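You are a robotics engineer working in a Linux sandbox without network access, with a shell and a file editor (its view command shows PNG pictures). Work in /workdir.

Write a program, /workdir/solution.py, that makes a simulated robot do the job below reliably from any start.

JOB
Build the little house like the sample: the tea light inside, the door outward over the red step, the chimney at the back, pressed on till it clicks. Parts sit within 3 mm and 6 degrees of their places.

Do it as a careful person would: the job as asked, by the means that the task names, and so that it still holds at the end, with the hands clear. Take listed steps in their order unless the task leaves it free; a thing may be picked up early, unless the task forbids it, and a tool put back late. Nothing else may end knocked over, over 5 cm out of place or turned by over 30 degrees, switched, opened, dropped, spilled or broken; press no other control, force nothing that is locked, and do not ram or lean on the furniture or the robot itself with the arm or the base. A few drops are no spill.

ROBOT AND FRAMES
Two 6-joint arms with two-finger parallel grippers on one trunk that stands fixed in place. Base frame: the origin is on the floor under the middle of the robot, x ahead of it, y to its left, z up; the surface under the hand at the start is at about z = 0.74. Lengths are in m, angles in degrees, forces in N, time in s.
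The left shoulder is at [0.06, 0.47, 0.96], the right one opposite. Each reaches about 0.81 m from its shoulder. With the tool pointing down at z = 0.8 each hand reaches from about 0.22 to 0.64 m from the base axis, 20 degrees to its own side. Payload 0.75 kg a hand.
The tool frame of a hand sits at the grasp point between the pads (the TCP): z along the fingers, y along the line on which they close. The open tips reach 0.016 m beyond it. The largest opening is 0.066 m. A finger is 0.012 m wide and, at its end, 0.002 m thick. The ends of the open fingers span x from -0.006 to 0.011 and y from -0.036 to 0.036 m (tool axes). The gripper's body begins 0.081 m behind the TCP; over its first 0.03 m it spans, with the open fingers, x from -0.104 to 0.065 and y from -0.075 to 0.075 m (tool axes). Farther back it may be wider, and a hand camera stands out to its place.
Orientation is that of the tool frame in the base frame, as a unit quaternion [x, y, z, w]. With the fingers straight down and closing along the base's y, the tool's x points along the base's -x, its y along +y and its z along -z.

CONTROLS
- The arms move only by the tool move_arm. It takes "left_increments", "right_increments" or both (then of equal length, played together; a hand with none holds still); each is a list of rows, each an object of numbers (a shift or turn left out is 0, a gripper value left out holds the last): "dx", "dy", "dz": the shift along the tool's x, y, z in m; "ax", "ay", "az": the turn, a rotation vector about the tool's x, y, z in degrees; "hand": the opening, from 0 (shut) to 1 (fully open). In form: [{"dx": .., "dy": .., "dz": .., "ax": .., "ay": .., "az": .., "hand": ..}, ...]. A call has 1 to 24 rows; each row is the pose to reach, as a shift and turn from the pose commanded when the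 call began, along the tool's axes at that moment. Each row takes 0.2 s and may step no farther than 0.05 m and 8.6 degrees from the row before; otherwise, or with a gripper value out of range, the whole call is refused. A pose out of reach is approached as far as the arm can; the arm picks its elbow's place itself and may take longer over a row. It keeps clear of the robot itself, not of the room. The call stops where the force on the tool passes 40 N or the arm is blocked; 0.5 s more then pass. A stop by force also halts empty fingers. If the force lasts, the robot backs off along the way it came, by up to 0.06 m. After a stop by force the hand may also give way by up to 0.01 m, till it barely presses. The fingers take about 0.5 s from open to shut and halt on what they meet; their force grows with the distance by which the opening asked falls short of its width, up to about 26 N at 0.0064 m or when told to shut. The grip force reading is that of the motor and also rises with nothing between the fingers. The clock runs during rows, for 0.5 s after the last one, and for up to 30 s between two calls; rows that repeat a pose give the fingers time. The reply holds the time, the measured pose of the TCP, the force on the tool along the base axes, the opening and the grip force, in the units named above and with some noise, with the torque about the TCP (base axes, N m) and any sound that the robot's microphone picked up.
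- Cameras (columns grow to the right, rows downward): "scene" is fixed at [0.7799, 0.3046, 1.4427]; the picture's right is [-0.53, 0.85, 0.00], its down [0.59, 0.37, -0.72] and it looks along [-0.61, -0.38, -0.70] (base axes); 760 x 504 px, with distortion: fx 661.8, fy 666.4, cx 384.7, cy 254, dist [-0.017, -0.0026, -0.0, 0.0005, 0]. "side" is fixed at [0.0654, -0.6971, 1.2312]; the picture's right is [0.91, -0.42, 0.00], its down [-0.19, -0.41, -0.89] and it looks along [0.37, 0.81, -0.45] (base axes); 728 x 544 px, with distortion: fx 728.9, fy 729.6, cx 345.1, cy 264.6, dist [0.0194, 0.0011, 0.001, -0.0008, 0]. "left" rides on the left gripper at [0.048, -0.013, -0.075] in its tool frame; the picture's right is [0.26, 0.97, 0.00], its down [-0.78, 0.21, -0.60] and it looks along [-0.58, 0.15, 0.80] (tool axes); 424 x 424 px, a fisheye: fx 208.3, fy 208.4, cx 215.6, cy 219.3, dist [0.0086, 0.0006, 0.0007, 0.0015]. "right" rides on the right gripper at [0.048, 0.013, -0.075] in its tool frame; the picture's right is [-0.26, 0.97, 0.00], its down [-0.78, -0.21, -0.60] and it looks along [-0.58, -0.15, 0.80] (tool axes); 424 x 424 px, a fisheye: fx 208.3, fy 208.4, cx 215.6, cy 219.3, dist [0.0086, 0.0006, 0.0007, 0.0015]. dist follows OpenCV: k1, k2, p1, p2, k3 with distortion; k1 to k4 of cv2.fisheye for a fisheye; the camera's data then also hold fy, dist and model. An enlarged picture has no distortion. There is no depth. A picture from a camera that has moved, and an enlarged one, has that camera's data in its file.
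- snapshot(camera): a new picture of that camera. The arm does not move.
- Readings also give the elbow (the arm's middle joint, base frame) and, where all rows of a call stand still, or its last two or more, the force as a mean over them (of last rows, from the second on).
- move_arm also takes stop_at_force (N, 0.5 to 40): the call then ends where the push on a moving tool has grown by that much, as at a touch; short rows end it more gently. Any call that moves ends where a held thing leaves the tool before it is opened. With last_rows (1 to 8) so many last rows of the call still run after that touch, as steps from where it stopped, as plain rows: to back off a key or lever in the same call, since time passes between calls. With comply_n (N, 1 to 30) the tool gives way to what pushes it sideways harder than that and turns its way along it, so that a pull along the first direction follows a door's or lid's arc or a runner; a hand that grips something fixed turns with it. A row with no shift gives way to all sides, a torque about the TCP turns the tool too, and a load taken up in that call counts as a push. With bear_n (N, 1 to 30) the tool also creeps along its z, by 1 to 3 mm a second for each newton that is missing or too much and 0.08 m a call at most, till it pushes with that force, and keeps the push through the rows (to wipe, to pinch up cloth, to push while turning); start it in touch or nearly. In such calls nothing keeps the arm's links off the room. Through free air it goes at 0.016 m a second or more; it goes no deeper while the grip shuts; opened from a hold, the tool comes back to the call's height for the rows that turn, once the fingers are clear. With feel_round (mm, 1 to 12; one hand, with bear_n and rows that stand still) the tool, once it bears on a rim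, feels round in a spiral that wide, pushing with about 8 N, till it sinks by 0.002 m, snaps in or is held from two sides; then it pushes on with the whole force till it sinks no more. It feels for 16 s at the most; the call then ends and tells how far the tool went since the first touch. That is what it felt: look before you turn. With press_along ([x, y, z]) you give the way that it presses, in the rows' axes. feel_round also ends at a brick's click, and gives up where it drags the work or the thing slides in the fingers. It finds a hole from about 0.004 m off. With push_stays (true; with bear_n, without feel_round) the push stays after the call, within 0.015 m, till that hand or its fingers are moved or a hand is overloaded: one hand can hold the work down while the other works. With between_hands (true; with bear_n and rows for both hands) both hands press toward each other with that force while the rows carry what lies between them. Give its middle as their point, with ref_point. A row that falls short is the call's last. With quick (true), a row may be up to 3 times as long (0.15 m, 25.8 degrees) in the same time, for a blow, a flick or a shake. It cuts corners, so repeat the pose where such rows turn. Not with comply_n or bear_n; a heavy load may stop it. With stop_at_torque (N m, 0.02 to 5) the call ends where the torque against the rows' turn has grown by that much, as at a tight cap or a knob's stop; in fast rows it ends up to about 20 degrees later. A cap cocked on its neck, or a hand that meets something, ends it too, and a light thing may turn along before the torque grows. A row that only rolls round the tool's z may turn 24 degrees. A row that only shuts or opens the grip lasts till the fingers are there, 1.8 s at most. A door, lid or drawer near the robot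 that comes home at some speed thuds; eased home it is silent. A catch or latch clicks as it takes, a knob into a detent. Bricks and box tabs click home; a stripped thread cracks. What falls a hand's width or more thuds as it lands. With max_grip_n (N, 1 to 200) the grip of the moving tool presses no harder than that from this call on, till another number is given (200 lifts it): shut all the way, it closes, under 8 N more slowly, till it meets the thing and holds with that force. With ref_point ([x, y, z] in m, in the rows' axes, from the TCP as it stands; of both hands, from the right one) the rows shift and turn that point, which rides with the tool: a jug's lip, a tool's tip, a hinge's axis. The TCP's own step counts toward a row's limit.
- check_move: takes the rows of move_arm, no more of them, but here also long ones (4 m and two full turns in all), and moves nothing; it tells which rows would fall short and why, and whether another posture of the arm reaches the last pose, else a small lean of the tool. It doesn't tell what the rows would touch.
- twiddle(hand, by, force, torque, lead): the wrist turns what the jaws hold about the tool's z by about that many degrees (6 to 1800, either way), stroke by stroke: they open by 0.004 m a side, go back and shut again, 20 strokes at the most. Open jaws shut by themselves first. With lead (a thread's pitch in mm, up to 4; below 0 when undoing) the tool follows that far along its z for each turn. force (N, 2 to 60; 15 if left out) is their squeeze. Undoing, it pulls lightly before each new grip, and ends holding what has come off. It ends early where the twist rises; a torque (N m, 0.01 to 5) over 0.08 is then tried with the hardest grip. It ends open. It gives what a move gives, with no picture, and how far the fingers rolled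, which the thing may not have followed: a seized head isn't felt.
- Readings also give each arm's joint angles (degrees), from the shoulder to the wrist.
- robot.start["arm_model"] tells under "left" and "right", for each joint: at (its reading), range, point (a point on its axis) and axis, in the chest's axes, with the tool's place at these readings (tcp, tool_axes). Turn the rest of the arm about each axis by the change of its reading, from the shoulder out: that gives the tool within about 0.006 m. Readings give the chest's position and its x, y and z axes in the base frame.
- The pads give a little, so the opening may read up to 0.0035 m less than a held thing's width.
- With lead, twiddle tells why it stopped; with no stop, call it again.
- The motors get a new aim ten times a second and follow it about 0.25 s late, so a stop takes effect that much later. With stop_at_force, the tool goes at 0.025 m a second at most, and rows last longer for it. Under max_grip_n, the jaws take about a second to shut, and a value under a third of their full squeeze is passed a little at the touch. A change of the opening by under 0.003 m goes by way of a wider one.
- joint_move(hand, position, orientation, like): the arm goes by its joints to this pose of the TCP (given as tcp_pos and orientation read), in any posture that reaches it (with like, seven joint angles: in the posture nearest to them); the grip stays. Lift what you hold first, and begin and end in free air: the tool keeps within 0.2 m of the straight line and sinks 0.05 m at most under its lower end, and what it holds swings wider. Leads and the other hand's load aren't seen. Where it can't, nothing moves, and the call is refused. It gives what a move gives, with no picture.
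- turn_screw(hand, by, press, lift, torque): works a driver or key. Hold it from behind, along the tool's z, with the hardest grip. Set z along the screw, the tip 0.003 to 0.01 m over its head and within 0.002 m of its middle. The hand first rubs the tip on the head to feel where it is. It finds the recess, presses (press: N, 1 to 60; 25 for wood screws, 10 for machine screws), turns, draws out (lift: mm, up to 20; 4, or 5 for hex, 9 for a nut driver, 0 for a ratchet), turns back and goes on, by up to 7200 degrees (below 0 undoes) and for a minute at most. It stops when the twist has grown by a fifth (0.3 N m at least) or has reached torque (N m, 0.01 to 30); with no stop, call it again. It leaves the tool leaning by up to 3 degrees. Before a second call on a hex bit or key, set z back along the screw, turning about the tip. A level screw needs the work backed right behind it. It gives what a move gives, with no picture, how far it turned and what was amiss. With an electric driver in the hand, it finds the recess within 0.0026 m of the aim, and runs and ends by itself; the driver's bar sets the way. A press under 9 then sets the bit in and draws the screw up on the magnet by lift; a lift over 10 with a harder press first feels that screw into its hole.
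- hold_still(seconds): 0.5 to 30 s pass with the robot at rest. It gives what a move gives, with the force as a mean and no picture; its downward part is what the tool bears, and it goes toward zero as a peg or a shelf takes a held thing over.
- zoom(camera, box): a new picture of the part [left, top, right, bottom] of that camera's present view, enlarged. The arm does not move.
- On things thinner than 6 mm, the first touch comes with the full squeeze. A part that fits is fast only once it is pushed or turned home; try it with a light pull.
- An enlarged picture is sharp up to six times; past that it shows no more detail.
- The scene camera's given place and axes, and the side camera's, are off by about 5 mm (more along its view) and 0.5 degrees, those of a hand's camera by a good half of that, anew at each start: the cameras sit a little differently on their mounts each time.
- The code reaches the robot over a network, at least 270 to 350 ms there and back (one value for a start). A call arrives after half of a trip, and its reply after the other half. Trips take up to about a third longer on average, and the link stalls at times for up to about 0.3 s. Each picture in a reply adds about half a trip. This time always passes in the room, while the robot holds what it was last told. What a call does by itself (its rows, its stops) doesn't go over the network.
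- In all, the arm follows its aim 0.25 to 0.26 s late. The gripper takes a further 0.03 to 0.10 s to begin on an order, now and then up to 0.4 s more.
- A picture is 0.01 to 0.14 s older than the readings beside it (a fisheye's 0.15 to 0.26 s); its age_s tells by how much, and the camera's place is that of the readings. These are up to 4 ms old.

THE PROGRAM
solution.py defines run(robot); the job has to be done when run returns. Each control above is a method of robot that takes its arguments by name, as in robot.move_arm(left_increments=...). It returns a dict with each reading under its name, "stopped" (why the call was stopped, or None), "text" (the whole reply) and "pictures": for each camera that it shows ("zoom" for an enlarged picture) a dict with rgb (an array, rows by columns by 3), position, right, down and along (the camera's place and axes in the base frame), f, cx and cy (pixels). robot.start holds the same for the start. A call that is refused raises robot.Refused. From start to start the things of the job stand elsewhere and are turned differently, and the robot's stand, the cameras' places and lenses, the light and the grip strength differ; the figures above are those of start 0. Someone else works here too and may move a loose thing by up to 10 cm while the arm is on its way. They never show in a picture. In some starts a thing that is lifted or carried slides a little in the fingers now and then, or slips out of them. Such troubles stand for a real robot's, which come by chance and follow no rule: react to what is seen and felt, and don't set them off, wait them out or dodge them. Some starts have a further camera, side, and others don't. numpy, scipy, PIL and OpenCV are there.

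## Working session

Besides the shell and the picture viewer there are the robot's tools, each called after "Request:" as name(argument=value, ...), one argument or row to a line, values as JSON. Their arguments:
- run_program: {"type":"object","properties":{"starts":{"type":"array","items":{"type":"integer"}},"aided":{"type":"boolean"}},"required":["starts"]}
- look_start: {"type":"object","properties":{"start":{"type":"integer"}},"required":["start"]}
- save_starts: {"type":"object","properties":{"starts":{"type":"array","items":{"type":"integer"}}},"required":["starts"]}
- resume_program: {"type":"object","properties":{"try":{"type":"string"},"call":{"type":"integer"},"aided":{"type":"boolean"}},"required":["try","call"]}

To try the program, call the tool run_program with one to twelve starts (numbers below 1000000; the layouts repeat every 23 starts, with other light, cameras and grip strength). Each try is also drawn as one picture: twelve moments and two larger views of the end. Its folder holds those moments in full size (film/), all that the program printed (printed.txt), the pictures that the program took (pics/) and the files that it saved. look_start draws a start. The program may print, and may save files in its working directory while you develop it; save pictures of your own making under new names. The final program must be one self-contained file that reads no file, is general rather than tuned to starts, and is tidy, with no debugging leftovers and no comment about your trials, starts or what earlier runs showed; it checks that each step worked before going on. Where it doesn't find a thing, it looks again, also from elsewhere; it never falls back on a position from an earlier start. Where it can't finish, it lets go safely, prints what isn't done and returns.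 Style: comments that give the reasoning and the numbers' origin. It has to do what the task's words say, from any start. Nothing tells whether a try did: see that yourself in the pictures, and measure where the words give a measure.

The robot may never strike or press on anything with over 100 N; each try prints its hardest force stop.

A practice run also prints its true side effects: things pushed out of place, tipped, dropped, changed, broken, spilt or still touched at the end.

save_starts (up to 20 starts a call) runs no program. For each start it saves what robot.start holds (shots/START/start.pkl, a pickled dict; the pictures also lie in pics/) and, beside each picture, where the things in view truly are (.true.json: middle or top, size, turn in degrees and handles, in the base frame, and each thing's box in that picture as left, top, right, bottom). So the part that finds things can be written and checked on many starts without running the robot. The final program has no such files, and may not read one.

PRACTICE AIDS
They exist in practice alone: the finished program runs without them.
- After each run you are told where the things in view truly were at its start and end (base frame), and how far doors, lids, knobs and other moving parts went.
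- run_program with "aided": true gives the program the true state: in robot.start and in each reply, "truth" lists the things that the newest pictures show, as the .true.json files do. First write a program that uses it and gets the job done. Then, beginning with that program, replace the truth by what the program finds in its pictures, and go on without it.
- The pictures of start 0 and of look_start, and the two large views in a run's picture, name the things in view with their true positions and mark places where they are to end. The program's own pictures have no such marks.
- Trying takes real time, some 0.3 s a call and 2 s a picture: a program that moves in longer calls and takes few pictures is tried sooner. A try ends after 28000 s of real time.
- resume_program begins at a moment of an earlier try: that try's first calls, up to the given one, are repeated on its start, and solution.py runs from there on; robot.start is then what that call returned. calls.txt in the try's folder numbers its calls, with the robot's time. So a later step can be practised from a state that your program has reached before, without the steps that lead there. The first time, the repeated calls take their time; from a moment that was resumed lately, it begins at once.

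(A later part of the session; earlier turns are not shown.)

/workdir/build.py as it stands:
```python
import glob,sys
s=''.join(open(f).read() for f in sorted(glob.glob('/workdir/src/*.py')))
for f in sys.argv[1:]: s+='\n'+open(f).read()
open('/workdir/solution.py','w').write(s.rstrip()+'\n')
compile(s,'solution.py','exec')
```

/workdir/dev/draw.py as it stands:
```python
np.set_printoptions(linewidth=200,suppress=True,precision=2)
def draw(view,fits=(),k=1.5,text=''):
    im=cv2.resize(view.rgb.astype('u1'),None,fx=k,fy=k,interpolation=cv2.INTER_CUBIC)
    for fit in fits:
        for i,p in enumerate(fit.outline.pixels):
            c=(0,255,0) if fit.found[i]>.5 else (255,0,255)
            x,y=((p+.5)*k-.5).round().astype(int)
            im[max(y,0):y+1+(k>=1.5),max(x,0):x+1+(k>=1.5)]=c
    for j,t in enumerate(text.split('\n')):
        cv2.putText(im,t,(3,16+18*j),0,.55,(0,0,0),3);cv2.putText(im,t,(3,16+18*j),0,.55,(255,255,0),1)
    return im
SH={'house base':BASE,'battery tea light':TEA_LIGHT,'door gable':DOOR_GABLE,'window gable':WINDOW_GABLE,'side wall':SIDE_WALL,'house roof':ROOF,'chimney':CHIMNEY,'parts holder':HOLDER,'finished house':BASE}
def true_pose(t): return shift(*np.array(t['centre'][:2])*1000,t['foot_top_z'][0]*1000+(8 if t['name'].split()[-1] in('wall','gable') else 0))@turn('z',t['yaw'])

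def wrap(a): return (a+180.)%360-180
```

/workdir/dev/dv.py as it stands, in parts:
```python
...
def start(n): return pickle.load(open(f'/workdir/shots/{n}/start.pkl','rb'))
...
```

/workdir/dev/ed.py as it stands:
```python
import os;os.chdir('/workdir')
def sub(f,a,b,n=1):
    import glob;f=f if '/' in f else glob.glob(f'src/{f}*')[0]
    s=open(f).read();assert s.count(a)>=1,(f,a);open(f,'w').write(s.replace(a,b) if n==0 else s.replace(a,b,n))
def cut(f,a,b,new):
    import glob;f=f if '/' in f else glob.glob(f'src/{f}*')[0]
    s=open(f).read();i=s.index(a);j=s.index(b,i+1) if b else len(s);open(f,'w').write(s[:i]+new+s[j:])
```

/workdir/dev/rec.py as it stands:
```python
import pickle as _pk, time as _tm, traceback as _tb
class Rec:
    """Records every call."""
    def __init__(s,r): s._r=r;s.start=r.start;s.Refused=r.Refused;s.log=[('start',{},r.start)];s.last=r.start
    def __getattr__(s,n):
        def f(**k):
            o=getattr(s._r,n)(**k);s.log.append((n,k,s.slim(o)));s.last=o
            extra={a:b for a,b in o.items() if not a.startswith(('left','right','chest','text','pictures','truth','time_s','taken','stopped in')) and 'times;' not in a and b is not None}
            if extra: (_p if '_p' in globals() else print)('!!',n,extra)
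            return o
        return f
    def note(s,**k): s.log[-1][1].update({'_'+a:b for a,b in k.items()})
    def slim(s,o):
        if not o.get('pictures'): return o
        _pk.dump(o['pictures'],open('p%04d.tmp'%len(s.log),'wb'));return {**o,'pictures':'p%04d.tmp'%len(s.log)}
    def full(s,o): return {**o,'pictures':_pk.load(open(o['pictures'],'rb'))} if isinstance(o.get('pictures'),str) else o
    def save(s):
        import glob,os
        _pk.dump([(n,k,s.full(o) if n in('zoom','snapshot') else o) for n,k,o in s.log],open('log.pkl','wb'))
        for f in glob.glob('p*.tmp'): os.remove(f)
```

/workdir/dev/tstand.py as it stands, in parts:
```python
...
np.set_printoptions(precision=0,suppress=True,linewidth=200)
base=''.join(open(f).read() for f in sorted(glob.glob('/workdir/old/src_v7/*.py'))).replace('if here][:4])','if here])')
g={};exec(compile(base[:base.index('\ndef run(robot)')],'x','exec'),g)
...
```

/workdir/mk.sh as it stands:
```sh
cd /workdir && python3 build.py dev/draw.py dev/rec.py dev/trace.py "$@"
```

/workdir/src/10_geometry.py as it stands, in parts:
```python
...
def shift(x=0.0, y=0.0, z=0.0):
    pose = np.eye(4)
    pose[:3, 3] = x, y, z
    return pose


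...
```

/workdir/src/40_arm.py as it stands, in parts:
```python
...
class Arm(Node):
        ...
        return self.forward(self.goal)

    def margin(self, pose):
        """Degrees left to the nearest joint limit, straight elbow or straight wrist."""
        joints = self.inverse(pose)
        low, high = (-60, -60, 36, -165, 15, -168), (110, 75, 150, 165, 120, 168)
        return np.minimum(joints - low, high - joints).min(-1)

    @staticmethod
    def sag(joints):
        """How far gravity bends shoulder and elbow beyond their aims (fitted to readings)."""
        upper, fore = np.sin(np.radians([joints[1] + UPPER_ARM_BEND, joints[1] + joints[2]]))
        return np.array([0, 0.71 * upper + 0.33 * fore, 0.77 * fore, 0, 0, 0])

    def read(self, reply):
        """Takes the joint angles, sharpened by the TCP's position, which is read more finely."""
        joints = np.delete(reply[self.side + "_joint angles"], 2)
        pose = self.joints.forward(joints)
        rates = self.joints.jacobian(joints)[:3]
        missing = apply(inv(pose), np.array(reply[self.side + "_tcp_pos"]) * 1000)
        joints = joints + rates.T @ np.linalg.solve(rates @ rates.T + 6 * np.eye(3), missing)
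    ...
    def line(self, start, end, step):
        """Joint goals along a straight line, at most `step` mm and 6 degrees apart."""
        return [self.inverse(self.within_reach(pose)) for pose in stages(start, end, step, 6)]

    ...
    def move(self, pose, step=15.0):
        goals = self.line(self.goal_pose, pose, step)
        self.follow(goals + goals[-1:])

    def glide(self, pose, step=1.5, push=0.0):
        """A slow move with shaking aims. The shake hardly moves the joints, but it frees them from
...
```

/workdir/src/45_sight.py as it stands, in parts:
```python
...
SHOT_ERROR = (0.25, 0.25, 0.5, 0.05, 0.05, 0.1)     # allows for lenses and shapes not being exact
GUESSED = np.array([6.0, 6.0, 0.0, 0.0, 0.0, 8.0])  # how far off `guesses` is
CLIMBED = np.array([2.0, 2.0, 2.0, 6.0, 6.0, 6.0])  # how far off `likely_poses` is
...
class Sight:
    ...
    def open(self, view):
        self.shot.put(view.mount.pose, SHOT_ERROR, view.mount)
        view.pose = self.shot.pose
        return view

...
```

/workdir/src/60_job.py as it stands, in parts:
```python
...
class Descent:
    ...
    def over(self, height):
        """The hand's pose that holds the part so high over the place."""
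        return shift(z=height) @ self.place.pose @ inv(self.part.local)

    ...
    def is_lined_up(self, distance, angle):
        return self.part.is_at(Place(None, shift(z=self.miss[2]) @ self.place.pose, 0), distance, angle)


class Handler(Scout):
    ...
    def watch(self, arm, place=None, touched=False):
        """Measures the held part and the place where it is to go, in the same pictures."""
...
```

View /workdir/dev/m.png

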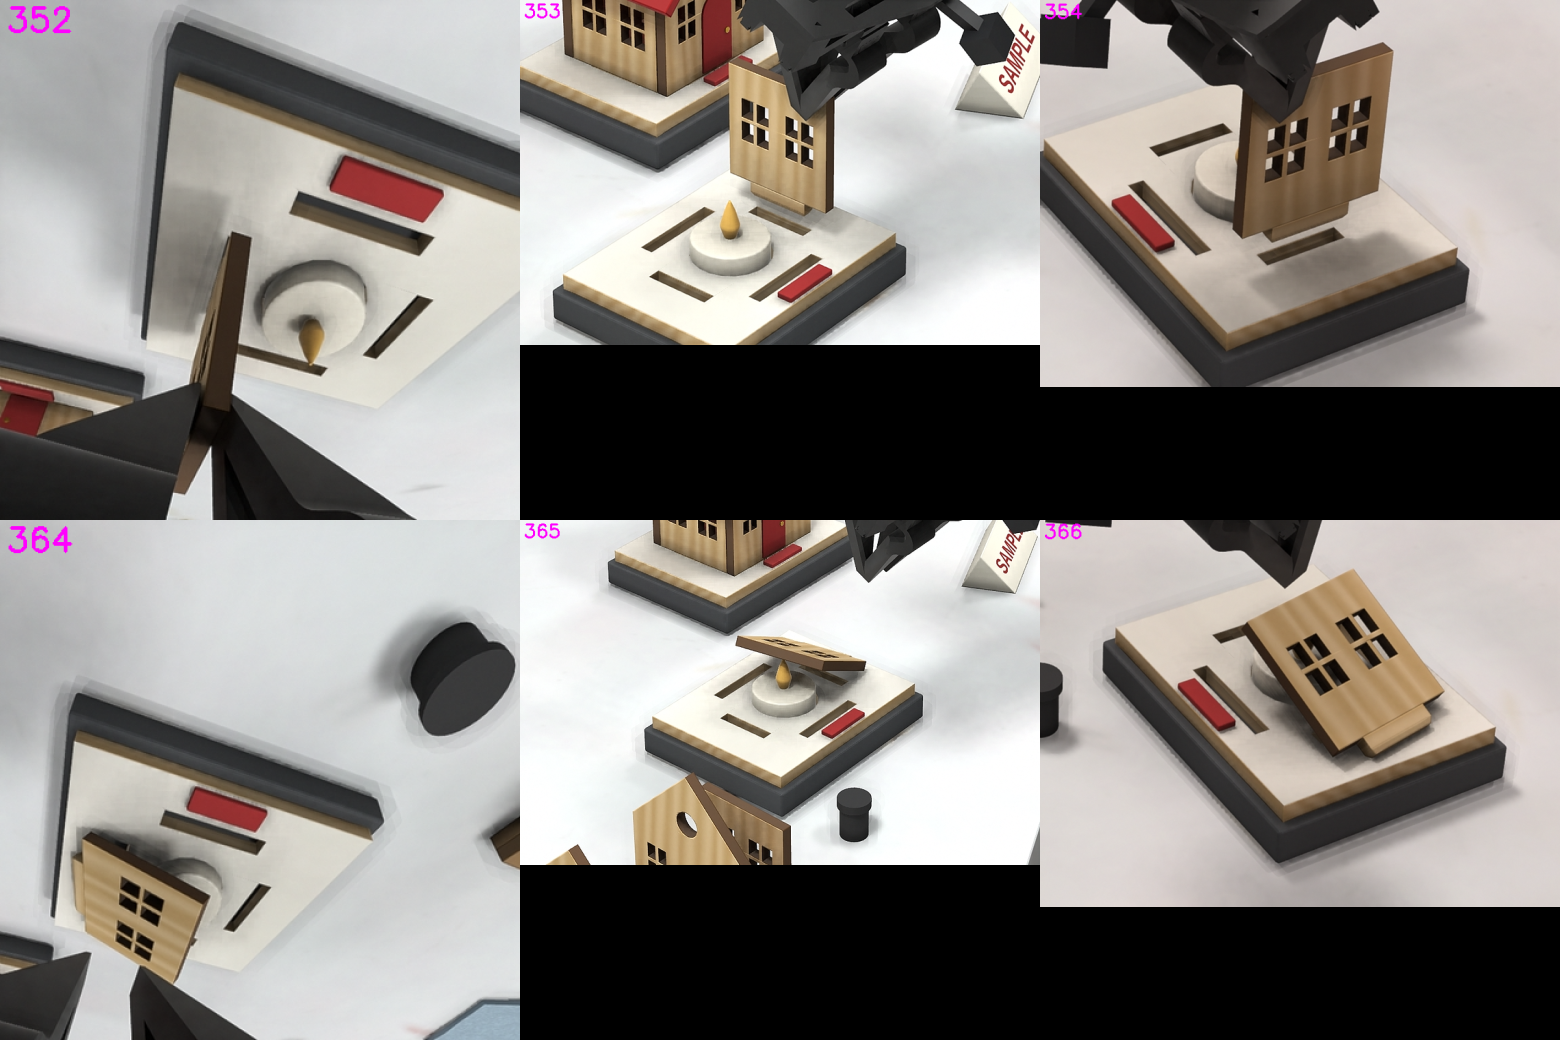

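```bash
cd /workdir && cat > /tmp/e.py <<'EOF'
exec(open('/workdir/dev/ed.py').read())
sub('45','if here][:4])','if here][:16])')
sub('45','GUESSED = np.array([6.0, 6.0, 0.0, 0.0, 0.0, 8.0])','GUESSED = np.array([8.0, 8.0, 0.0, 0.0, 0.0, 8.0])')
sub('40','''        goals = self.line(self.goal_pose, pose, step)
        self.goal = goals[-1]
        levers''','''        sunk = min((self.pose - self.goal_pose)[2, 3], 0) if push else 0    # a push must not begin by lifting
        goals = self.line(shift(z=sunk) @ self.goal_pose, pose, step)
        self.goal = goals[-1]
        levers''')
sub('60','''    @staticmethod
    def push_home(arm, descent):
        for push in (2.5, 4, 6):
            arm.glide(descent.over(0), 1.0, push)
''','''    def push_home(self, arm, descent):
        for push in (2.5, 4, 6):
            arm.glide(descent.over(0), 1.0, push)
            if push > 3 and arm.held in self.walls:     # if it is caught, it now turns in the fingers
                self.watch(arm, descent.place, touched=True)
                if not descent.is_lined_up(4, 6):
                    return False
''')
EOF
python3 /tmp/e.py; python3 build.py; python3 dev/lint.py | grep -v "undefined top"; for r in runs/02[5-7]*; do awk -v r=$r '/HUNT |TROUBLE/{s=s" "$1":"$3"_"$4"_"$5} END{if(s)print substr(r,6),s}' $r/trace.txt; done | cut -c1-230
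```

```text
025_start66  123:TROUBLE_the_side 130:HUNT_side_wall 332:TROUBLE_the_roof 411:TROUBLE_the_roof 415:HUNT_roof_
025_start75  95:TROUBLE_the_side 102:HUNT_side_wall
025_start77  212:TROUBLE_the_window 221:HUNT_window_gable
025_start78  133:TROUBLE_the_side 140:HUNT_side_wall 434:TROUBLE_the_roof 441:HUNT_roof_
025_start79  191:TROUBLE_the_door 199:HUNT_door_gable
025_start80  249:TROUBLE_the_window 256:HUNT_window_gable
025_start83  234:TROUBLE_the_window 241:HUNT_window_gable 353:TROUBLE_the_roof 360:HUNT_roof_
025_start84  131:TROUBLE_the_side 139:HUNT_side_wall
025_start86  275:TROUBLE_the_window 292:HUNT_window_gable
025_start87  106:TROUBLE_the_side 113:HUNT_side_wall 254:TROUBLE_the_door 261:HUNT_door_gable 325:TROUBLE_something_is 488:TROUBLE_the_roof
025_start93  116:HUNT_chimney_ 209:TROUBLE_the_chimney
026_start100  226:TROUBLE_something_is 309:TROUBLE_the_roof 398:TROUBLE_the_chimney 405:HUNT_chimney_ 515:TROUBLE_the_chimney 517:HUNT_chimney_ 626:TROUBLE_the_chimney
026_start101  58:TROUBLE_the_tea 65:HUNT_tea_light 105:TROUBLE_the_tea 112:HUNT_tea_light 351:TROUBLE_the_roof 358:HUNT_roof_
026_start102  53:TROUBLE_the_tea 307:TROUBLE_the_roof 320:HUNT_roof_
026_start94  138:TROUBLE_the_chimney 145:HUNT_chimney_ 177:TROUBLE_something_is 296:TROUBLE_the_door 303:TROUBLE_the_door 310:TROUBLE_the_door 317:TROUBLE_the_door
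026_start95  73:TROUBLE_the_tea 80:HUNT_tea_light
026_start96  298:TROUBLE_the_roof 305:HUNT_roof_
026_start97  277:TROUBLE_the_roof 284:HUNT_roof_ 352:TROUBLE_the_chimney 360:HUNT_chimney_
026_start98  61:TROUBLE_the_tea 68:HUNT_tea_light
026_start99  265:TROUBLE_the_roof 273:HUNT_roof_
027_start103  350:TROUBLE_the_roof
027_start105  87:HUNT_window_gable 384:HUNT_side_wall
027_start108  50:TROUBLE_the_tea 309:TROUBLE_the_roof 316:HUNT_roof_
027_start110  322:TROUBLE_the_roof
027_start94  127:TROUBLE_the_chimney 157:TROUBLE_the_chimney 164:HUNT_chimney_
```

```bash
cd /workdir && cp dev/cfg.py dev/cfg_tilt.py && cp -r src old/src_v8 && cat > dev/cfg.py <<'EOF'
_N=int(_os.getcwd().split('start')[-1]) if 'start' in _os.getcwd() else 0
_rinit=Rec.__init__
def _ri(s,r):
    _rinit(s,r)
    if _N%2: s.start={**s.start,'pictures':{k:v for k,v in s.start['pictures'].items() if k!='side'}};s.log[0]=('start',{},s.start);print('no side')
Rec.__init__=_ri
EOF
sh mk.sh dev/cfg.py; df -h /workdir | tail -1
```

```text
/dev/vda        252G   28G   54G  34% /
```

Request:
run_program(
  starts=[105,111,112,113,114,115,116,117,118,119,120,121],
  aided=true,
)

```text
start 105: the program ran to its end; ended at 1256 s after 522 calls; force stops 0; side effects: none; picture: runs/028_start105/film.png
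truly, at the start (base frame, m): house base middle [0.513, -0.042, 0.754], turned -63.0 degrees; battery tea light middle [0.368, -0.09, 0.758], turned -60.0 degrees; door gable middle [0.417, 0.126, 0.801], turned -27.0 degrees; window gable middle [0.451, 0.194, 0.801], turned -27.0 degrees; side wall middle [0.434, 0.16, 0.782], turned -27.0 degrees; side wall middle [0.4, 0.092, 0.782], turned -27.0 degrees; house roof middle [0.374, -0.195, 0.777], turned 90.0 degrees; chimney middle [0.367, 0.004, 0.752], turned -101.0 degrees; parts holder middle [0.426, 0.143, 0.748], turned -117.0 degrees; sample card middle [0.349, -0.315, 0.752], turned -90.0 degrees; finished house middle [0.516, -0.255, 0.823], turned -114.0 degrees; blue rag middle [0.639, 0.216, 0.743], its own corners [[0.557, 0.286, 0.743], [0.569, 0.139, 0.743], [0.715, 0.147, 0.746], [0.704, 0.294, 0.743]], 100% lying open
truly, at the end (base frame, m): house base middle [0.427, -0.032, 0.754], turned -100.0 degrees; battery tea light middle [0.427, -0.032, 0.776], turned -97.0 degrees; door gable middle [0.395, -0.027, 0.811], turned -99.0 degrees; window gable middle [0.459, -0.037, 0.811], turned -99.0 degrees; side wall middle [0.433, 0.003, 0.792], turned -9.0 degrees; side wall middle [0.421, -0.066, 0.792], turned -9.0 degrees; house roof middle [0.427, -0.032, 0.856], turned -99.0 degrees; chimney middle [0.455, -0.037, 0.894], turned -83.0 degrees; staff middle [0.475, -0.537, 0.817], turned -90.0 degrees; sample card middle [0.349, -0.315, 0.752], turned -90.0 degrees; hat bobble middle [0.33, -0.55, 0.749], turned -90.0 degrees; toy drum middle [0.39, -0.55, 0.752], turned -90.0 degrees; nutcracker arm middle [0.475, -0.585, 0.78], turned -90.0 degrees; nutcracker body middle [0.365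, -0.65, 0.778], turned -100.0 degrees; parts holder middle [0.475, -0.585, 0.754], turned -90.0 degrees; finished house middle [0.516, -0.255, 0.823], turned -114.0 degrees
no side
@301 Trouble: something is in the way of the left hand.
The house is built.

start 111: the program ran to its end; ended at 763 s after 331 calls; force stops 0; side effects: none; picture: runs/028_start111/film.png
truly, at the start (base frame, m): house base middle [0.475, -0.066, 0.754], turned -74.0 degrees; battery tea light middle [0.304, 0.021, 0.758], turned -55.0 degrees; door gable middle [0.345, 0.147, 0.801], turned 4.0 degrees; window gable middle [0.339, 0.223, 0.801], turned 4.0 degrees; side wall middle [0.342, 0.185, 0.782], turned 4.0 degrees; side wall middle [0.347, 0.11, 0.782], turned 4.0 degrees; house roof middle [0.293, -0.142, 0.777], turned -27.0 degrees; chimney middle [0.304, -0.039, 0.752], turned 87.0 degrees; parts holder middle [0.343, 0.166, 0.748], turned -86.0 degrees; blue rag middle [0.589, 0.216, 0.743], its own corners [[0.507, 0.286, 0.743], [0.519, 0.139, 0.743], [0.665, 0.147, 0.746], [0.654, 0.294, 0.743]], 100% lying open; sample card middle [0.299, -0.315, 0.752], turned -90.0 degrees; finished house middle [0.421, -0.333, 0.823], turned -89.0 degrees
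truly, at the end (base frame, m): house base middle [0.386, 0.004, 0.754], turned -86.0 degrees; battery tea light middle [0.385, 0.003, 0.776], turned -50.0 degrees; door gable middle [0.354, 0.001, 0.811], turned -86.0 degrees; window gable middle [0.418, 0.006, 0.811], turned -86.0 degrees; side wall middle [0.383, 0.039, 0.792], turned 5.0 degrees; side wall middle [0.388, -0.031, 0.792], turned 5.0 degrees; house roof middle [0.386, 0.003, 0.856], turned -86.0 degrees; chimney middle [0.413, 0.005, 0.894], turned 58.0 degrees; staff middle [0.425, -0.537, 0.817], turned -90.0 degrees; finished house middle [0.421, -0.333, 0.823], turned -89.0 degrees; sample card middle [0.299, -0.315, 0.752], turned -90.0 degrees; hat bobble middle [0.28, -0.55, 0.749], turned -90.0 degrees; toy drum middle [0.34, -0.55, 0.752], turned -90.0 degrees; nutcracker arm middle [0.425, -0.585, 0.78], turned -90.0 degrees; nutcracker body middle [0.315, -0.65, 0.778], turned -100.0 degrees; parts holder middle [0.425, -0.585, 0.754], turned -90.0 degrees
no side
The house is built.

start 112: the program ran to its end; ended at 799 s after 370 calls; force stops 0; side effects: none; picture: runs/028_start112/film.png
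truly, at the start (base frame, m): house base middle [0.591, -0.12, 0.754], turned -96.0 degrees; battery tea light middle [0.449, -0.065, 0.758], turned 6.0 degrees; door gable middle [0.474, 0.043, 0.801], turned -1.0 degrees; window gable middle [0.475, 0.119, 0.801], turned -1.0 degrees; side wall middle [0.474, 0.081, 0.782], turned -1.0 degrees; side wall middle [0.474, 0.005, 0.782], turned -1.0 degrees; house roof middle [0.555, -0.283, 0.777], turned -166.0 degrees; chimney middle [0.446, -0.206, 0.752], turned -20.0 degrees; sample card middle [0.449, -0.415, 0.752], turned -90.0 degrees; finished house middle [0.569, -0.441, 0.823], turned -92.0 degrees; parts holder middle [0.474, 0.062, 0.748], turned -91.0 degrees; staff middle [0.575, -0.637, 0.817], turned -90.0 degrees; hat bobble middle [0.43, -0.65, 0.749], turned -90.0 degrees; toy drum middle [0.49, -0.65, 0.752], turned -90.0 degrees
truly, at the end (base frame, m): house base middle [0.442, -0.115, 0.754], turned -17.0 degrees; battery tea light middle [0.442, -0.115, 0.776], turned 80.0 degrees; door gable middle [0.432, -0.146, 0.811], turned -17.0 degrees; window gable middle [0.451, -0.085, 0.811], turned -17.0 degrees; side wall middle [0.408, -0.106, 0.792], turned -107.0 degrees; side wall middle [0.475, -0.126, 0.792], turned 73.0 degrees; house roof middle [0.442, -0.115, 0.855], turned -17.0 degrees; chimney middle [0.45, -0.089, 0.894], turned -32.0 degrees; sample card middle [0.449, -0.415, 0.752], turned -90.0 degrees; finished house middle [0.569, -0.441, 0.823], turned -92.0 degrees
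The house is built.

start 113: the program ran to its end; ended at 692 s after 302 calls; force stops 0; side effects: none; picture: runs/028_start113/film.png
truly, at the start (base frame, m): house base middle [0.507, -0.23, 0.754], turned -88.0 degrees; battery tea light middle [0.376, -0.129, 0.758], turned -139.0 degrees; door gable middle [0.377, 0.04, 0.801], turned 25.0 degrees; window gable middle [0.345, 0.109, 0.801], turned 25.0 degrees; side wall middle [0.361, 0.074, 0.782], turned 25.0 degrees; side wall middle [0.393, 0.005, 0.782], turned 25.0 degrees; house roof middle [0.369, -0.288, 0.777], turned -84.0 degrees; chimney middle [0.388, -0.188, 0.752], turned 36.0 degrees; parts holder middle [0.369, 0.057, 0.748], turned -65.0 degrees; finished house middle [0.488, -0.431, 0.823], turned -83.0 degrees; staff middle [0.475, -0.637, 0.817], turned -90.0 degrees; sample card middle [0.349, -0.415, 0.752], turned -90.0 degrees; blue rag middle [0.639, 0.116, 0.743], its own corners [[0.557, 0.186, 0.743], [0.569, 0.039, 0.743], [0.715, 0.047, 0.746], [0.704, 0.194, 0.743]], 100% lying open; decoupage glue lid middle [0.633, -0.652, 0.832], turned -110.0 degrees; toy drum middle [0.39, -0.65, 0.752], turned -90.0 degrees; nutcracker arm middle [0.475, -0.685, 0.78], turned -90.0 degrees
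truly, at the end (base frame, m): house base middle [0.507, -0.23, 0.754], turned -88.0 degrees; battery tea light middle [0.507, -0.23, 0.776], turned -173.0 degrees; door gable middle [0.475, -0.231, 0.811], turned -88.0 degrees; window gable middle [0.539, -0.229, 0.811], turned 92.0 degrees; side wall middle [0.505, -0.195, 0.792], turned 2.0 degrees; side wall middle [0.508, -0.265, 0.792], turned 2.0 degrees; house roof middle [0.507, -0.23, 0.855], turned -88.0 degrees; chimney middle [0.535, -0.229, 0.894], turned 37.0 degrees; sample card middle [0.349, -0.415, 0.752], turned -90.0 degrees; finished house middle [0.488, -0.431, 0.823], turned -83.0 degrees; staff middle [0.475, -0.637, 0.817], turned -90.0 degrees; hat bobble middle [0.33, -0.65, 0.749], turned -90.0 degrees; toy drum middle [0.39, -0.65, 0.752], turned -90.0 degrees; nutcracker arm middle [0.475, -0.685, 0.78], turned -90.0 degrees; nutcracker body middle [0.365, -0.75, 0.778], turned -100.0 degrees; parts holder middle [0.475, -0.685, 0.754], turned -90.0 degrees
no side
The house is built.

start 114: the program ran to its end; ended at 863 s after 382 calls; force stops 0; side effects: none; picture: runs/028_start114/film.png
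truly, at the start (base frame, m): house base middle [0.453, -0.095, 0.754], turned 4.0 degrees; battery tea light middle [0.312, -0.146, 0.758], turned -77.0 degrees; door gable middle [0.386, 0.04, 0.801], turned -11.0 degrees; window gable middle [0.4, 0.114, 0.801], turned -11.0 degrees; side wall middle [0.393, 0.077, 0.782], turned -11.0 degrees; side wall middle [0.378, 0.003, 0.782], turned -11.0 degrees; house roof middle [0.466, -0.25, 0.777], turned -37.0 degrees; chimney middle [0.371, -0.274, 0.752], turned 162.0 degrees; parts holder middle [0.389, 0.059, 0.748], turned -101.0 degrees
truly, at the end (base frame, m): house base middle [0.428, -0.102, 0.754], turned -7.0 degrees; battery tea light middle [0.429, -0.102, 0.776], turned -114.0 degrees; door gable middle [0.424, -0.133, 0.811], turned -8.0 degrees; window gable middle [0.432, -0.07, 0.811], turned -7.0 degrees; side wall middle [0.394, -0.098, 0.792], turned -97.0 degrees; side wall middle [0.463, -0.106, 0.792], turned 83.0 degrees; house roof middle [0.428, -0.102, 0.855], turned -7.0 degrees; chimney middle [0.432, -0.074, 0.894], turned -176.0 degrees; sample card middle [0.349, -0.415, 0.752], turned -90.0 degrees; finished house middle [0.515, -0.416, 0.823], turned -123.0 degrees; staff middle [0.475, -0.637, 0.817], turned -90.0 degrees; hat bobble middle [0.33, -0.65, 0.749], turned -90.0 degrees; toy drum middle [0.39, -0.65, 0.752], turned -90.0 degrees; nutcracker arm middle [0.475, -0.685, 0.78], turned -90.0 degrees; nutcracker body middle [0.365, -0.75, 0.778], turned -100.0 degrees; parts holder middle [0.475, -0.685, 0.754], turned -90.0 degrees
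The house is built.

start 115: the program ran to its end; ended at 935 s after 394 calls; force stops 0; side effects: none; picture: runs/028_start115/film.png
truly, at the start (base frame, m): house base middle [0.469, -0.101, 0.754], turned 99.0 degrees; battery tea light middle [0.388, 0.056, 0.758], turned -8.0 degrees; door gable middle [0.429, 0.167, 0.801], turned 29.0 degrees; window gable middle [0.391, 0.233, 0.801], turned 29.0 degrees; side wall middle [0.41, 0.2, 0.782], turned 29.0 degrees; side wall middle [0.447, 0.134, 0.782], turned 29.0 degrees; house roof middle [0.323, -0.121, 0.777], turned -86.0 degrees; chimney middle [0.363, -0.01, 0.752], turned -73.0 degrees; finished house middle [0.425, -0.259, 0.823], turned -92.0 degrees; sample card middle [0.299, -0.265, 0.752], turned -90.0 degrees; parts holder middle [0.419, 0.183, 0.748], turned -61.0 degrees; staff middle [0.425, -0.487, 0.817], turned -90.0 degrees; blue rag middle [0.589, 0.266, 0.743], its own corners [[0.507, 0.336, 0.743], [0.519, 0.189, 0.743], [0.665, 0.197, 0.746], [0.654, 0.344, 0.743]], 100% lying open
truly, at the end (base frame, m): house base middle [0.453, 0.009, 0.754], turned 97.0 degrees; battery tea light middle [0.452, 0.009, 0.776], turned -33.0 degrees; door gable middle [0.49, 0.014, 0.811], turned 97.0 degrees; window gable middle [0.421, 0.004, 0.811], turned -82.0 degrees; side wall middle [0.457, -0.026, 0.792], turned 8.0 degrees; side wall middle [0.448, 0.043, 0.792], turned 7.0 degrees; house roof middle [0.453, 0.009, 0.856], turned 98.0 degrees; chimney middle [0.426, 0.005, 0.894], turned -66.0 degrees; staff middle [0.425, -0.487, 0.817], turned -90.0 degrees; hat bobble middle [0.28, -0.5, 0.749], turned -90.0 degrees; toy drum middle [0.34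, -0.5, 0.752], turned -90.0 degrees; nutcracker arm middle [0.425, -0.535, 0.78], turned -90.0 degrees; nutcracker body middle [0.315, -0.6, 0.778], turned -100.0 degrees; finished house middle [0.425, -0.259, 0.823], turned -92.0 degrees; sample card middle [0.299, -0.265, 0.752], turned -90.0 degrees; nutcracker arm middle [0.425, -0.583, 0.78], turned -90.0 degrees
no side
@91 Trouble: the fingers missed the base.
The house is built.

start 116: the program ran to its end; ended at 853 s after 392 calls; force stops 0; side effects: none; picture: runs/028_start116/film.png
truly, at the start (base frame, m): house base middle [0.433, -0.13, 0.754], turned -144.0 degrees; battery tea light middle [0.31, -0.027, 0.758], turned -67.0 degrees; door gable middle [0.414, 0.034, 0.801], turned -17.0 degrees; window gable middle [0.436, 0.107, 0.801], turned -17.0 degrees; side wall middle [0.425, 0.07, 0.782], turned -17.0 degrees; side wall middle [0.403, -0.003, 0.782], turned -17.0 degrees; house roof middle [0.372, -0.276, 0.777], turned -91.0 degrees; chimney middle [0.252, -0.126, 0.752], turned 35.0 degrees; finished house middle [0.447, -0.451, 0.823], turned -125.0 degrees; sample card middle [0.299, -0.415, 0.752], turned -90.0 degrees; parts holder middle [0.419, 0.052, 0.748], turned -107.0 degrees; staff middle [0.425, -0.637, 0.817], turned -90.0 degrees; toy drum middle [0.34, -0.65, 0.752], turned -90.0 degrees; decoupage glue lid middle [0.583, -0.652, 0.832], turned -110.0 degrees; nutcracker arm middle [0.425, -0.685, 0.78], turned -90.0 degrees; hat bobble middle [0.28, -0.65, 0.749], turned -90.0 degrees
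truly, at the end (base frame, m): house base middle [0.377, -0.124, 0.754], turned -95.0 degrees; battery tea light middle [0.377, -0.124, 0.776], turned -18.0 degrees; door gable middle [0.345, -0.121, 0.811], turned -95.0 degrees; window gable middle [0.409, -0.127, 0.811], turned -95.0 degrees; side wall middle [0.38, -0.089, 0.792], turned -5.0 degrees; side wall middle [0.374, -0.159, 0.792], turned -5.0 degrees; house roof middle [0.376, -0.124, 0.856], turned -95.0 degrees; chimney middle [0.404, -0.127, 0.894], turned -87.0 degrees; sample card middle [0.299, -0.415, 0.752], turned -90.0 degrees; finished house middle [0.447, -0.451, 0.823], turned -125.0 degrees; staff middle [0.425, -0.637, 0.817], turned -90.0 degrees; toy drum middle [0.34, -0.65, 0.752], turned -90.0 degrees; hat bobble middle [0.28, -0.65, 0.749], turned -90.0 degrees; nutcracker arm middle [0.425, -0.685, 0.78], turned -90.0 degrees; parts holder middle [0.425, -0.685, 0.754], turned -90.0 degrees; decoupage glue lid middle [0.583, -0.652, 0.832], turned -110.0 degrees
@48 Trouble: the tea light is not where it was.
The house is built.

start 117: the program ran to its end; ended at 895 s after 404 calls; force stops 0; side effects: none; picture: runs/028_start117/film.png
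truly, at the start (base frame, m): house base middle [0.573, -0.121, 0.754], turned 37.0 degrees; battery tea light middle [0.391, -0.101, 0.758], turned 87.0 degrees; door gable middle [0.493, 0.085, 0.801], turned -18.0 degrees; window gable middle [0.517, 0.158, 0.801], turned -18.0 degrees; side wall middle [0.505, 0.122, 0.782], turned -18.0 degrees; side wall middle [0.481, 0.049, 0.782], turned -18.0 degrees; house roof middle [0.423, -0.2, 0.777], turned -96.0 degrees; chimney middle [0.415, -0.051, 0.752], turned 65.0 degrees; sample card middle [0.399, -0.365, 0.752], turned -90.0 degrees; finished house middle [0.523, -0.408, 0.823], turned -74.0 degrees
truly, at the end (base frame, m): house base middle [0.428, -0.041, 0.754], turned -16.0 degrees; battery tea light middle [0.429, -0.041, 0.776], turned 42.0 degrees; door gable middle [0.42, -0.071, 0.811], turned -16.0 degrees; window gable middle [0.438, -0.009, 0.811], turned -16.0 degrees; side wall middle [0.395, -0.031, 0.792], turned -106.0 degrees; side wall middle [0.462, -0.051, 0.792], turned -106.0 degrees; house roof middle [0.429, -0.041, 0.856], turned -16.0 degrees; chimney middle [0.436, -0.014, 0.894], turned -13.0 degrees; sample card middle [0.399, -0.365, 0.752], turned -90.0 degrees; finished house middle [0.523, -0.408, 0.823], turned -74.0 degrees; staff middle [0.525, -0.587, 0.817], turned -90.0 degrees; hat bobble middle [0.38, -0.6, 0.749], turned -90.0 degrees; toy drum middle [0.44, -0.6, 0.752], turned -90.0 degrees; nutcracker body middle [0.415, -0.7, 0.778], turned -100.0 degrees; nutcracker arm middle [0.525, -0.635, 0.78], turned -90.0 degrees; parts holder middle [0.525, -0.635, 0.754], turned -90.0 degrees
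no side
The house is built.

start 118: the program ran to its end; ended at 866 s after 411 calls; force stops 0; side effects: none; picture: runs/028_start118/film.png
truly, at the start (base frame, m): house base middle [0.471, -0.022, 0.754], turned 30.0 degrees; battery tea light middle [0.297, 0.159, 0.758], turned -121.0 degrees; door gable middle [0.416, 0.165, 0.801], turned 10.0 degrees; window gable middle [0.403, 0.24, 0.801], turned 10.0 degrees; side wall middle [0.41, 0.202, 0.782], turned 10.0 degrees; side wall middle [0.423, 0.127, 0.782], turned 10.0 degrees; house roof middle [0.308, -0.085, 0.777], turned -86.0 degrees; chimney middle [0.329, 0.09, 0.752], turned -14.0 degrees; parts holder middle [0.413, 0.184, 0.748], turned -80.0 degrees; finished house middle [0.429, -0.276, 0.823], turned -99.0 degrees; sample card middle [0.299, -0.265, 0.752], turned -90.0 degrees; blue rag middle [0.589, 0.266, 0.743], its own corners [[0.507, 0.336, 0.743], [0.519, 0.189, 0.743], [0.665, 0.197, 0.746], [0.654, 0.344, 0.743]], 100% lying open; staff middle [0.425, -0.487, 0.817], turned -90.0 degrees; toy drum middle [0.34, -0.5, 0.752], turned -90.0 degrees; hat bobble middle [0.28, -0.5, 0.749], turned -90.0 degrees
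truly, at the end (base frame, m): house base middle [0.437, 0.016, 0.754], turned -1.0 degrees; battery tea light middle [0.436, 0.016, 0.776], turned -147.0 degrees; door gable middle [0.437, -0.016, 0.811], turned -1.0 degrees; window gable middle [0.437, 0.048, 0.811], turned -1.0 degrees; side wall middle [0.402, 0.017, 0.792], turned -92.0 degrees; side wall middle [0.472, 0.015, 0.792], turned -92.0 degrees; house roof middle [0.437, 0.017, 0.856], turned -1.0 degrees; chimney middle [0.437, 0.045, 0.894], turned -12.0 degrees; staff middle [0.425, -0.487, 0.817], turned -90.0 degrees; finished house middle [0.429, -0.276, 0.823], turned -99.0 degrees; sample card middle [0.299, -0.265, 0.752], turned -90.0 degrees; toy drum middle [0.34, -0.5, 0.752], turned -90.0 degrees; hat bobble middle [0.28, -0.5, 0.749], turned -90.0 degrees; nutcracker arm middle [0.425, -0.535, 0.78], turned -90.0 degrees; parts holder middle [0.425, -0.535, 0.754], turned -90.0 degrees; nutcracker body middle [0.315, -0.6, 0.778], turned -100.0 degrees
The house is built.

start 119: the program ran to its end; ended at 838 s after 370 calls; force stops 0; side effects: none; picture: runs/028_start119/film.png
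truly, at the start (base frame, m): house base middle [0.47, -0.212, 0.754], turned -5.0 degrees; battery tea light middle [0.362, -0.12, 0.758], turned -97.0 degrees; door gable middle [0.301, 0.03, 0.801], turned -4.0 degrees; window gable middle [0.307, 0.106, 0.801], turned -4.0 degrees; side wall middle [0.304, 0.068, 0.782], turned -4.0 degrees; side wall middle [0.298, -0.008, 0.782], turned -4.0 degrees; house roof middle [0.323, -0.252, 0.777], turned -89.0 degrees; chimney middle [0.243, -0.204, 0.752], turned 133.0 degrees; finished house middle [0.43, -0.435, 0.823], turned -121.0 degrees; sample card middle [0.299, -0.415, 0.752], turned -90.0 degrees; parts holder middle [0.303, 0.049, 0.748], turned -94.0 degrees; staff middle [0.425, -0.637, 0.817], turned -90.0 degrees; decoupage glue lid middle [0.583, -0.652, 0.832], turned -110.0 degrees; toy drum middle [0.34, -0.65, 0.752], turned -90.0 degrees; nutcracker arm middle [0.425, -0.685, 0.78], turned -90.0 degrees; decoupage glue jar middle [0.583, -0.652, 0.788], turned -110.0 degrees
truly, at the end (base frame, m): house base middle [0.435, -0.087, 0.754], turned -15.0 degrees; battery tea light middle [0.435, -0.087, 0.776], turned -142.0 degrees; door gable middle [0.427, -0.119, 0.811], turned -15.0 degrees; window gable middle [0.444, -0.056, 0.811], turned -16.0 degrees; side wall middle [0.401, -0.078, 0.792], turned 75.0 degrees; side wall middle [0.469, -0.097, 0.792], turned 75.0 degrees; house roof middle [0.435, -0.087, 0.856], turned -15.0 degrees; chimney middle [0.443, -0.06, 0.894], turned 0.0 degrees; finished house middle [0.43, -0.435, 0.823], turned -121.0 degrees; sample card middle [0.299, -0.415, 0.752], turned -90.0 degrees; staff middle [0.425, -0.637, 0.817], turned -90.0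 degrees; hat bobble middle [0.28, -0.65, 0.749], turned -90.0 degrees; toy drum middle [0.34, -0.65, 0.752], turned -90.0 degrees; nutcracker arm middle [0.425, -0.685, 0.78], turned -90.0 degrees; parts holder middle [0.425, -0.685, 0.754], turned -90.0 degrees; nutcracker body middle [0.315, -0.75, 0.778], turned -100.0 degrees
no side
@265 Trouble: the roof is not where it was.
The house is built.

start 120: the program ran to its end; ended at 933 s after 416 calls; force stops 0; side effects: none; picture: runs/028_start120/film.png
truly, at the start (base frame, m): house base middle [0.471, -0.036, 0.754], turned 15.0 degrees; battery tea light middle [0.326, -0.063, 0.758], turned 139.0 degrees; door gable middle [0.371, 0.138, 0.801], turned -7.0 degrees; window gable middle [0.38, 0.214, 0.801], turned -7.0 degrees; side wall middle [0.376, 0.176, 0.782], turned -7.0 degrees; side wall middle [0.366, 0.101, 0.782], turned -7.0 degrees; house roof middle [0.441, -0.176, 0.777], turned -83.0 degrees; chimney middle [0.231, 0.012, 0.752], turned 12.0 degrees; parts holder middle [0.373, 0.157, 0.748], turned -97.0 degrees; sample card middle [0.299, -0.315, 0.752], turned -90.0 degrees; finished house middle [0.449, -0.341, 0.823], turned -85.0 degrees; blue rag middle [0.589, 0.216, 0.743], its own corners [[0.507, 0.286, 0.743], [0.519, 0.139, 0.743], [0.665, 0.147, 0.746], [0.654, 0.294, 0.743]], 100% lying open
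truly, at the end (base frame, m): house base middle [0.401, -0.006, 0.754], turned 3.0 degrees; battery tea light middle [0.401, -0.006, 0.776], turned 112.0 degrees; door gable middle [0.402, -0.038, 0.811], turned 3.0 degrees; window gable middle [0.399, 0.026, 0.811], turned 4.0 degrees; side wall middle [0.366, -0.008, 0.792], turned -87.0 degrees; side wall middle [0.435, -0.004, 0.792], turned -87.0 degrees; house roof middle [0.4, -0.006, 0.856], turned 4.0 degrees; chimney middle [0.399, 0.022, 0.894], turned 137.0 degrees; staff middle [0.425, -0.537, 0.817], turned -90.0 degrees; hat bobble middle [0.28, -0.55, 0.749], turned -90.0 degrees; nutcracker body middle [0.315, -0.65, 0.778], turned -100.0 degrees; toy drum middle [0.34, -0.55, 0.752], turned -90.0 degrees; nutcracker arm middle [0.425, -0.585, 0.78], turned -90.0 degrees; nutcracker arm middle [0.425, -0.633, 0.78], turned -90.0 degrees; parts holder middle [0.425, -0.585, 0.754], turned -90.0 degrees; sample card middle [0.299, -0.315, 0.752], turned -90.0 degrees
The house is built.

start 121: the program ran to its end; ended at 764 s after 347 calls; force stops 0; side effects: none; picture: runs/028_start121/film.png
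truly, at the start (base frame, m): house base middle [0.467, -0.264, 0.754], turned -115.0 degrees; battery tea light middle [0.369, -0.127, 0.758], turned -102.0 degrees; door gable middle [0.355, -0.005, 0.801], turned -7.0 degrees; window gable middle [0.365, 0.071, 0.801], turned -7.0 degrees; side wall middle [0.36, 0.033, 0.782], turned -7.0 degrees; side wall middle [0.35, -0.042, 0.782], turned -7.0 degrees; house roof middle [0.313, -0.347, 0.777], turned -93.0 degrees; chimney middle [0.293, -0.147, 0.752], turned 177.0 degrees; sample card middle [0.299, -0.465, 0.752], turned -90.0 degrees; finished house middle [0.457, -0.504, 0.823], turned -70.0 degrees; parts holder middle [0.358, 0.014, 0.748], turned -97.0 degrees; staff middle [0.425, -0.687, 0.817], turned -90.0 degrees; toy drum middle [0.34, -0.7, 0.752], turned -90.0 degrees; hat bobble middle [0.28, -0.7, 0.749], turned -90.0 degrees; nutcracker arm middle [0.425, -0.735, 0.78], turned -90.0 degrees; decoupage glue lid middle [0.583, -0.702, 0.832], turned -110.0 degrees
truly, at the end (base frame, m): house base middle [0.466, -0.264, 0.754], turned -115.0 degrees; battery tea light middle [0.466, -0.264, 0.776], turned -133.0 degrees; door gable middle [0.437, -0.25, 0.811], turned -115.0 degrees; window gable middle [0.495, -0.277, 0.811], turned 66.0 degrees; side wall middle [0.481, -0.232, 0.792], turned -25.0 degrees; side wall middle [0.452, -0.295, 0.792], turned -25.0 degrees; house roof middle [0.465, -0.263, 0.856], turned -115.0 degrees; chimney middle [0.491, -0.275, 0.894], turned 179.0 degrees; sample card middle [0.299, -0.465, 0.752], turned -90.0 degrees; finished house middle [0.457, -0.504, 0.823], turned -70.0 degrees; staff middle [0.425, -0.687, 0.817], turned -90.0 degrees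; hat bobble middle [0.28, -0.7, 0.749], turned -90.0 degrees; toy drum middle [0.34, -0.7, 0.752], turned -90.0 degrees; nutcracker arm middle [0.425, -0.735, 0.78], turned -90.0 degrees
no side
The house is built.
```

```bash
cd /workdir && ls && ls dev | head -80 && wc -l src/* && ls -d */028* 2>/dev/null | head -20; cat dev/tr.sh; cat mk.sh; cat dev/cfg.py
```

```text
build.py
dev
mk.sh
old
pics
runs
shots
solution.py
src
start0
a1.py
a2.py
a3.py
a4.py
a5.py
a6.py
a7.py
b1.py
b2.py
b3.py
b4.py
b5.py
b6.py
b7.py
c1.py
c2.py
c3.py
c4.py
c5.py
c6.py
c7.py
c8.py
cfg.py
cfg_tilt.py
dims.py
draw.py
dv.py
ed.py
gs.py
h1.py
inject.py
kin.pkl
lay.py
lib0.py
lib1.py
lint.py
m.png
m1.png
m1.py
map14.pkl
map46.pkl
map48.pkl
map61.pkl
map64.pkl
map66.pkl
mkreplay.py
mont.py
o1.txt
o2.txt
pics.py
rec.py
rect.py
rp.py
sag.npy
study.py
summ.py
summ.txt
summ2.py
t100.py
t105.py
t94.py
th.py
tlean.py
tr.sh
trace.py
tstand.py
tw.py
x1.py
x2.py
x3.py
x4.py
    11 src/00_header.py
   103 src/10_geometry.py
   171 src/20_shapes.py
   123 src/25_world.py
   330 src/30_vision.py
   120 src/35_fallen.py
   274 src/40_arm.py
   195 src/45_sight.py
    79 src/48_grasps.py
   532 src/50_plan.py
   248 src/55_scout.py
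   398 src/60_job.py
  2584 total
runs/028_start105
runs/028_start111
runs/028_start112
runs/028_start113
runs/028_start114
runs/028_start115
runs/028_start116
runs/028_start117
runs/028_start118
runs/028_start119
runs/028_start120
runs/028_start121
# usage: tr.sh RUN FROM TO [grep -v pattern]
awk -v a=$2 -v b=$3 '$1+0>=a && $1+0<=b' /workdir/runs/$1/trace.txt | sed 's/  */ /g; s/\[ /[/g; s/ \]/]/g; s/-0\. /0 /g; s/\([0-9]\)\. /\1 /g;s/\([0-9]\)\.\]/\1]/g' | grep -v -E "${4:-^$}" | cut -c1-200
cd /workdir && python3 build.py dev/draw.py dev/rec.py dev/trace.py "$@"
_N=int(_os.getcwd().split('start')[-1]) if 'start' in _os.getcwd() else 0
_rinit=Rec.__init__
def _ri(s,r):
    _rinit(s,r)
    if _N%2: s.start={**s.start,'pictures':{k:v for k,v in s.start['pictures'].items() if k!='side'}};s.log[0]=('start',{},s.start);print('no side')
Rec.__init__=_ri
```

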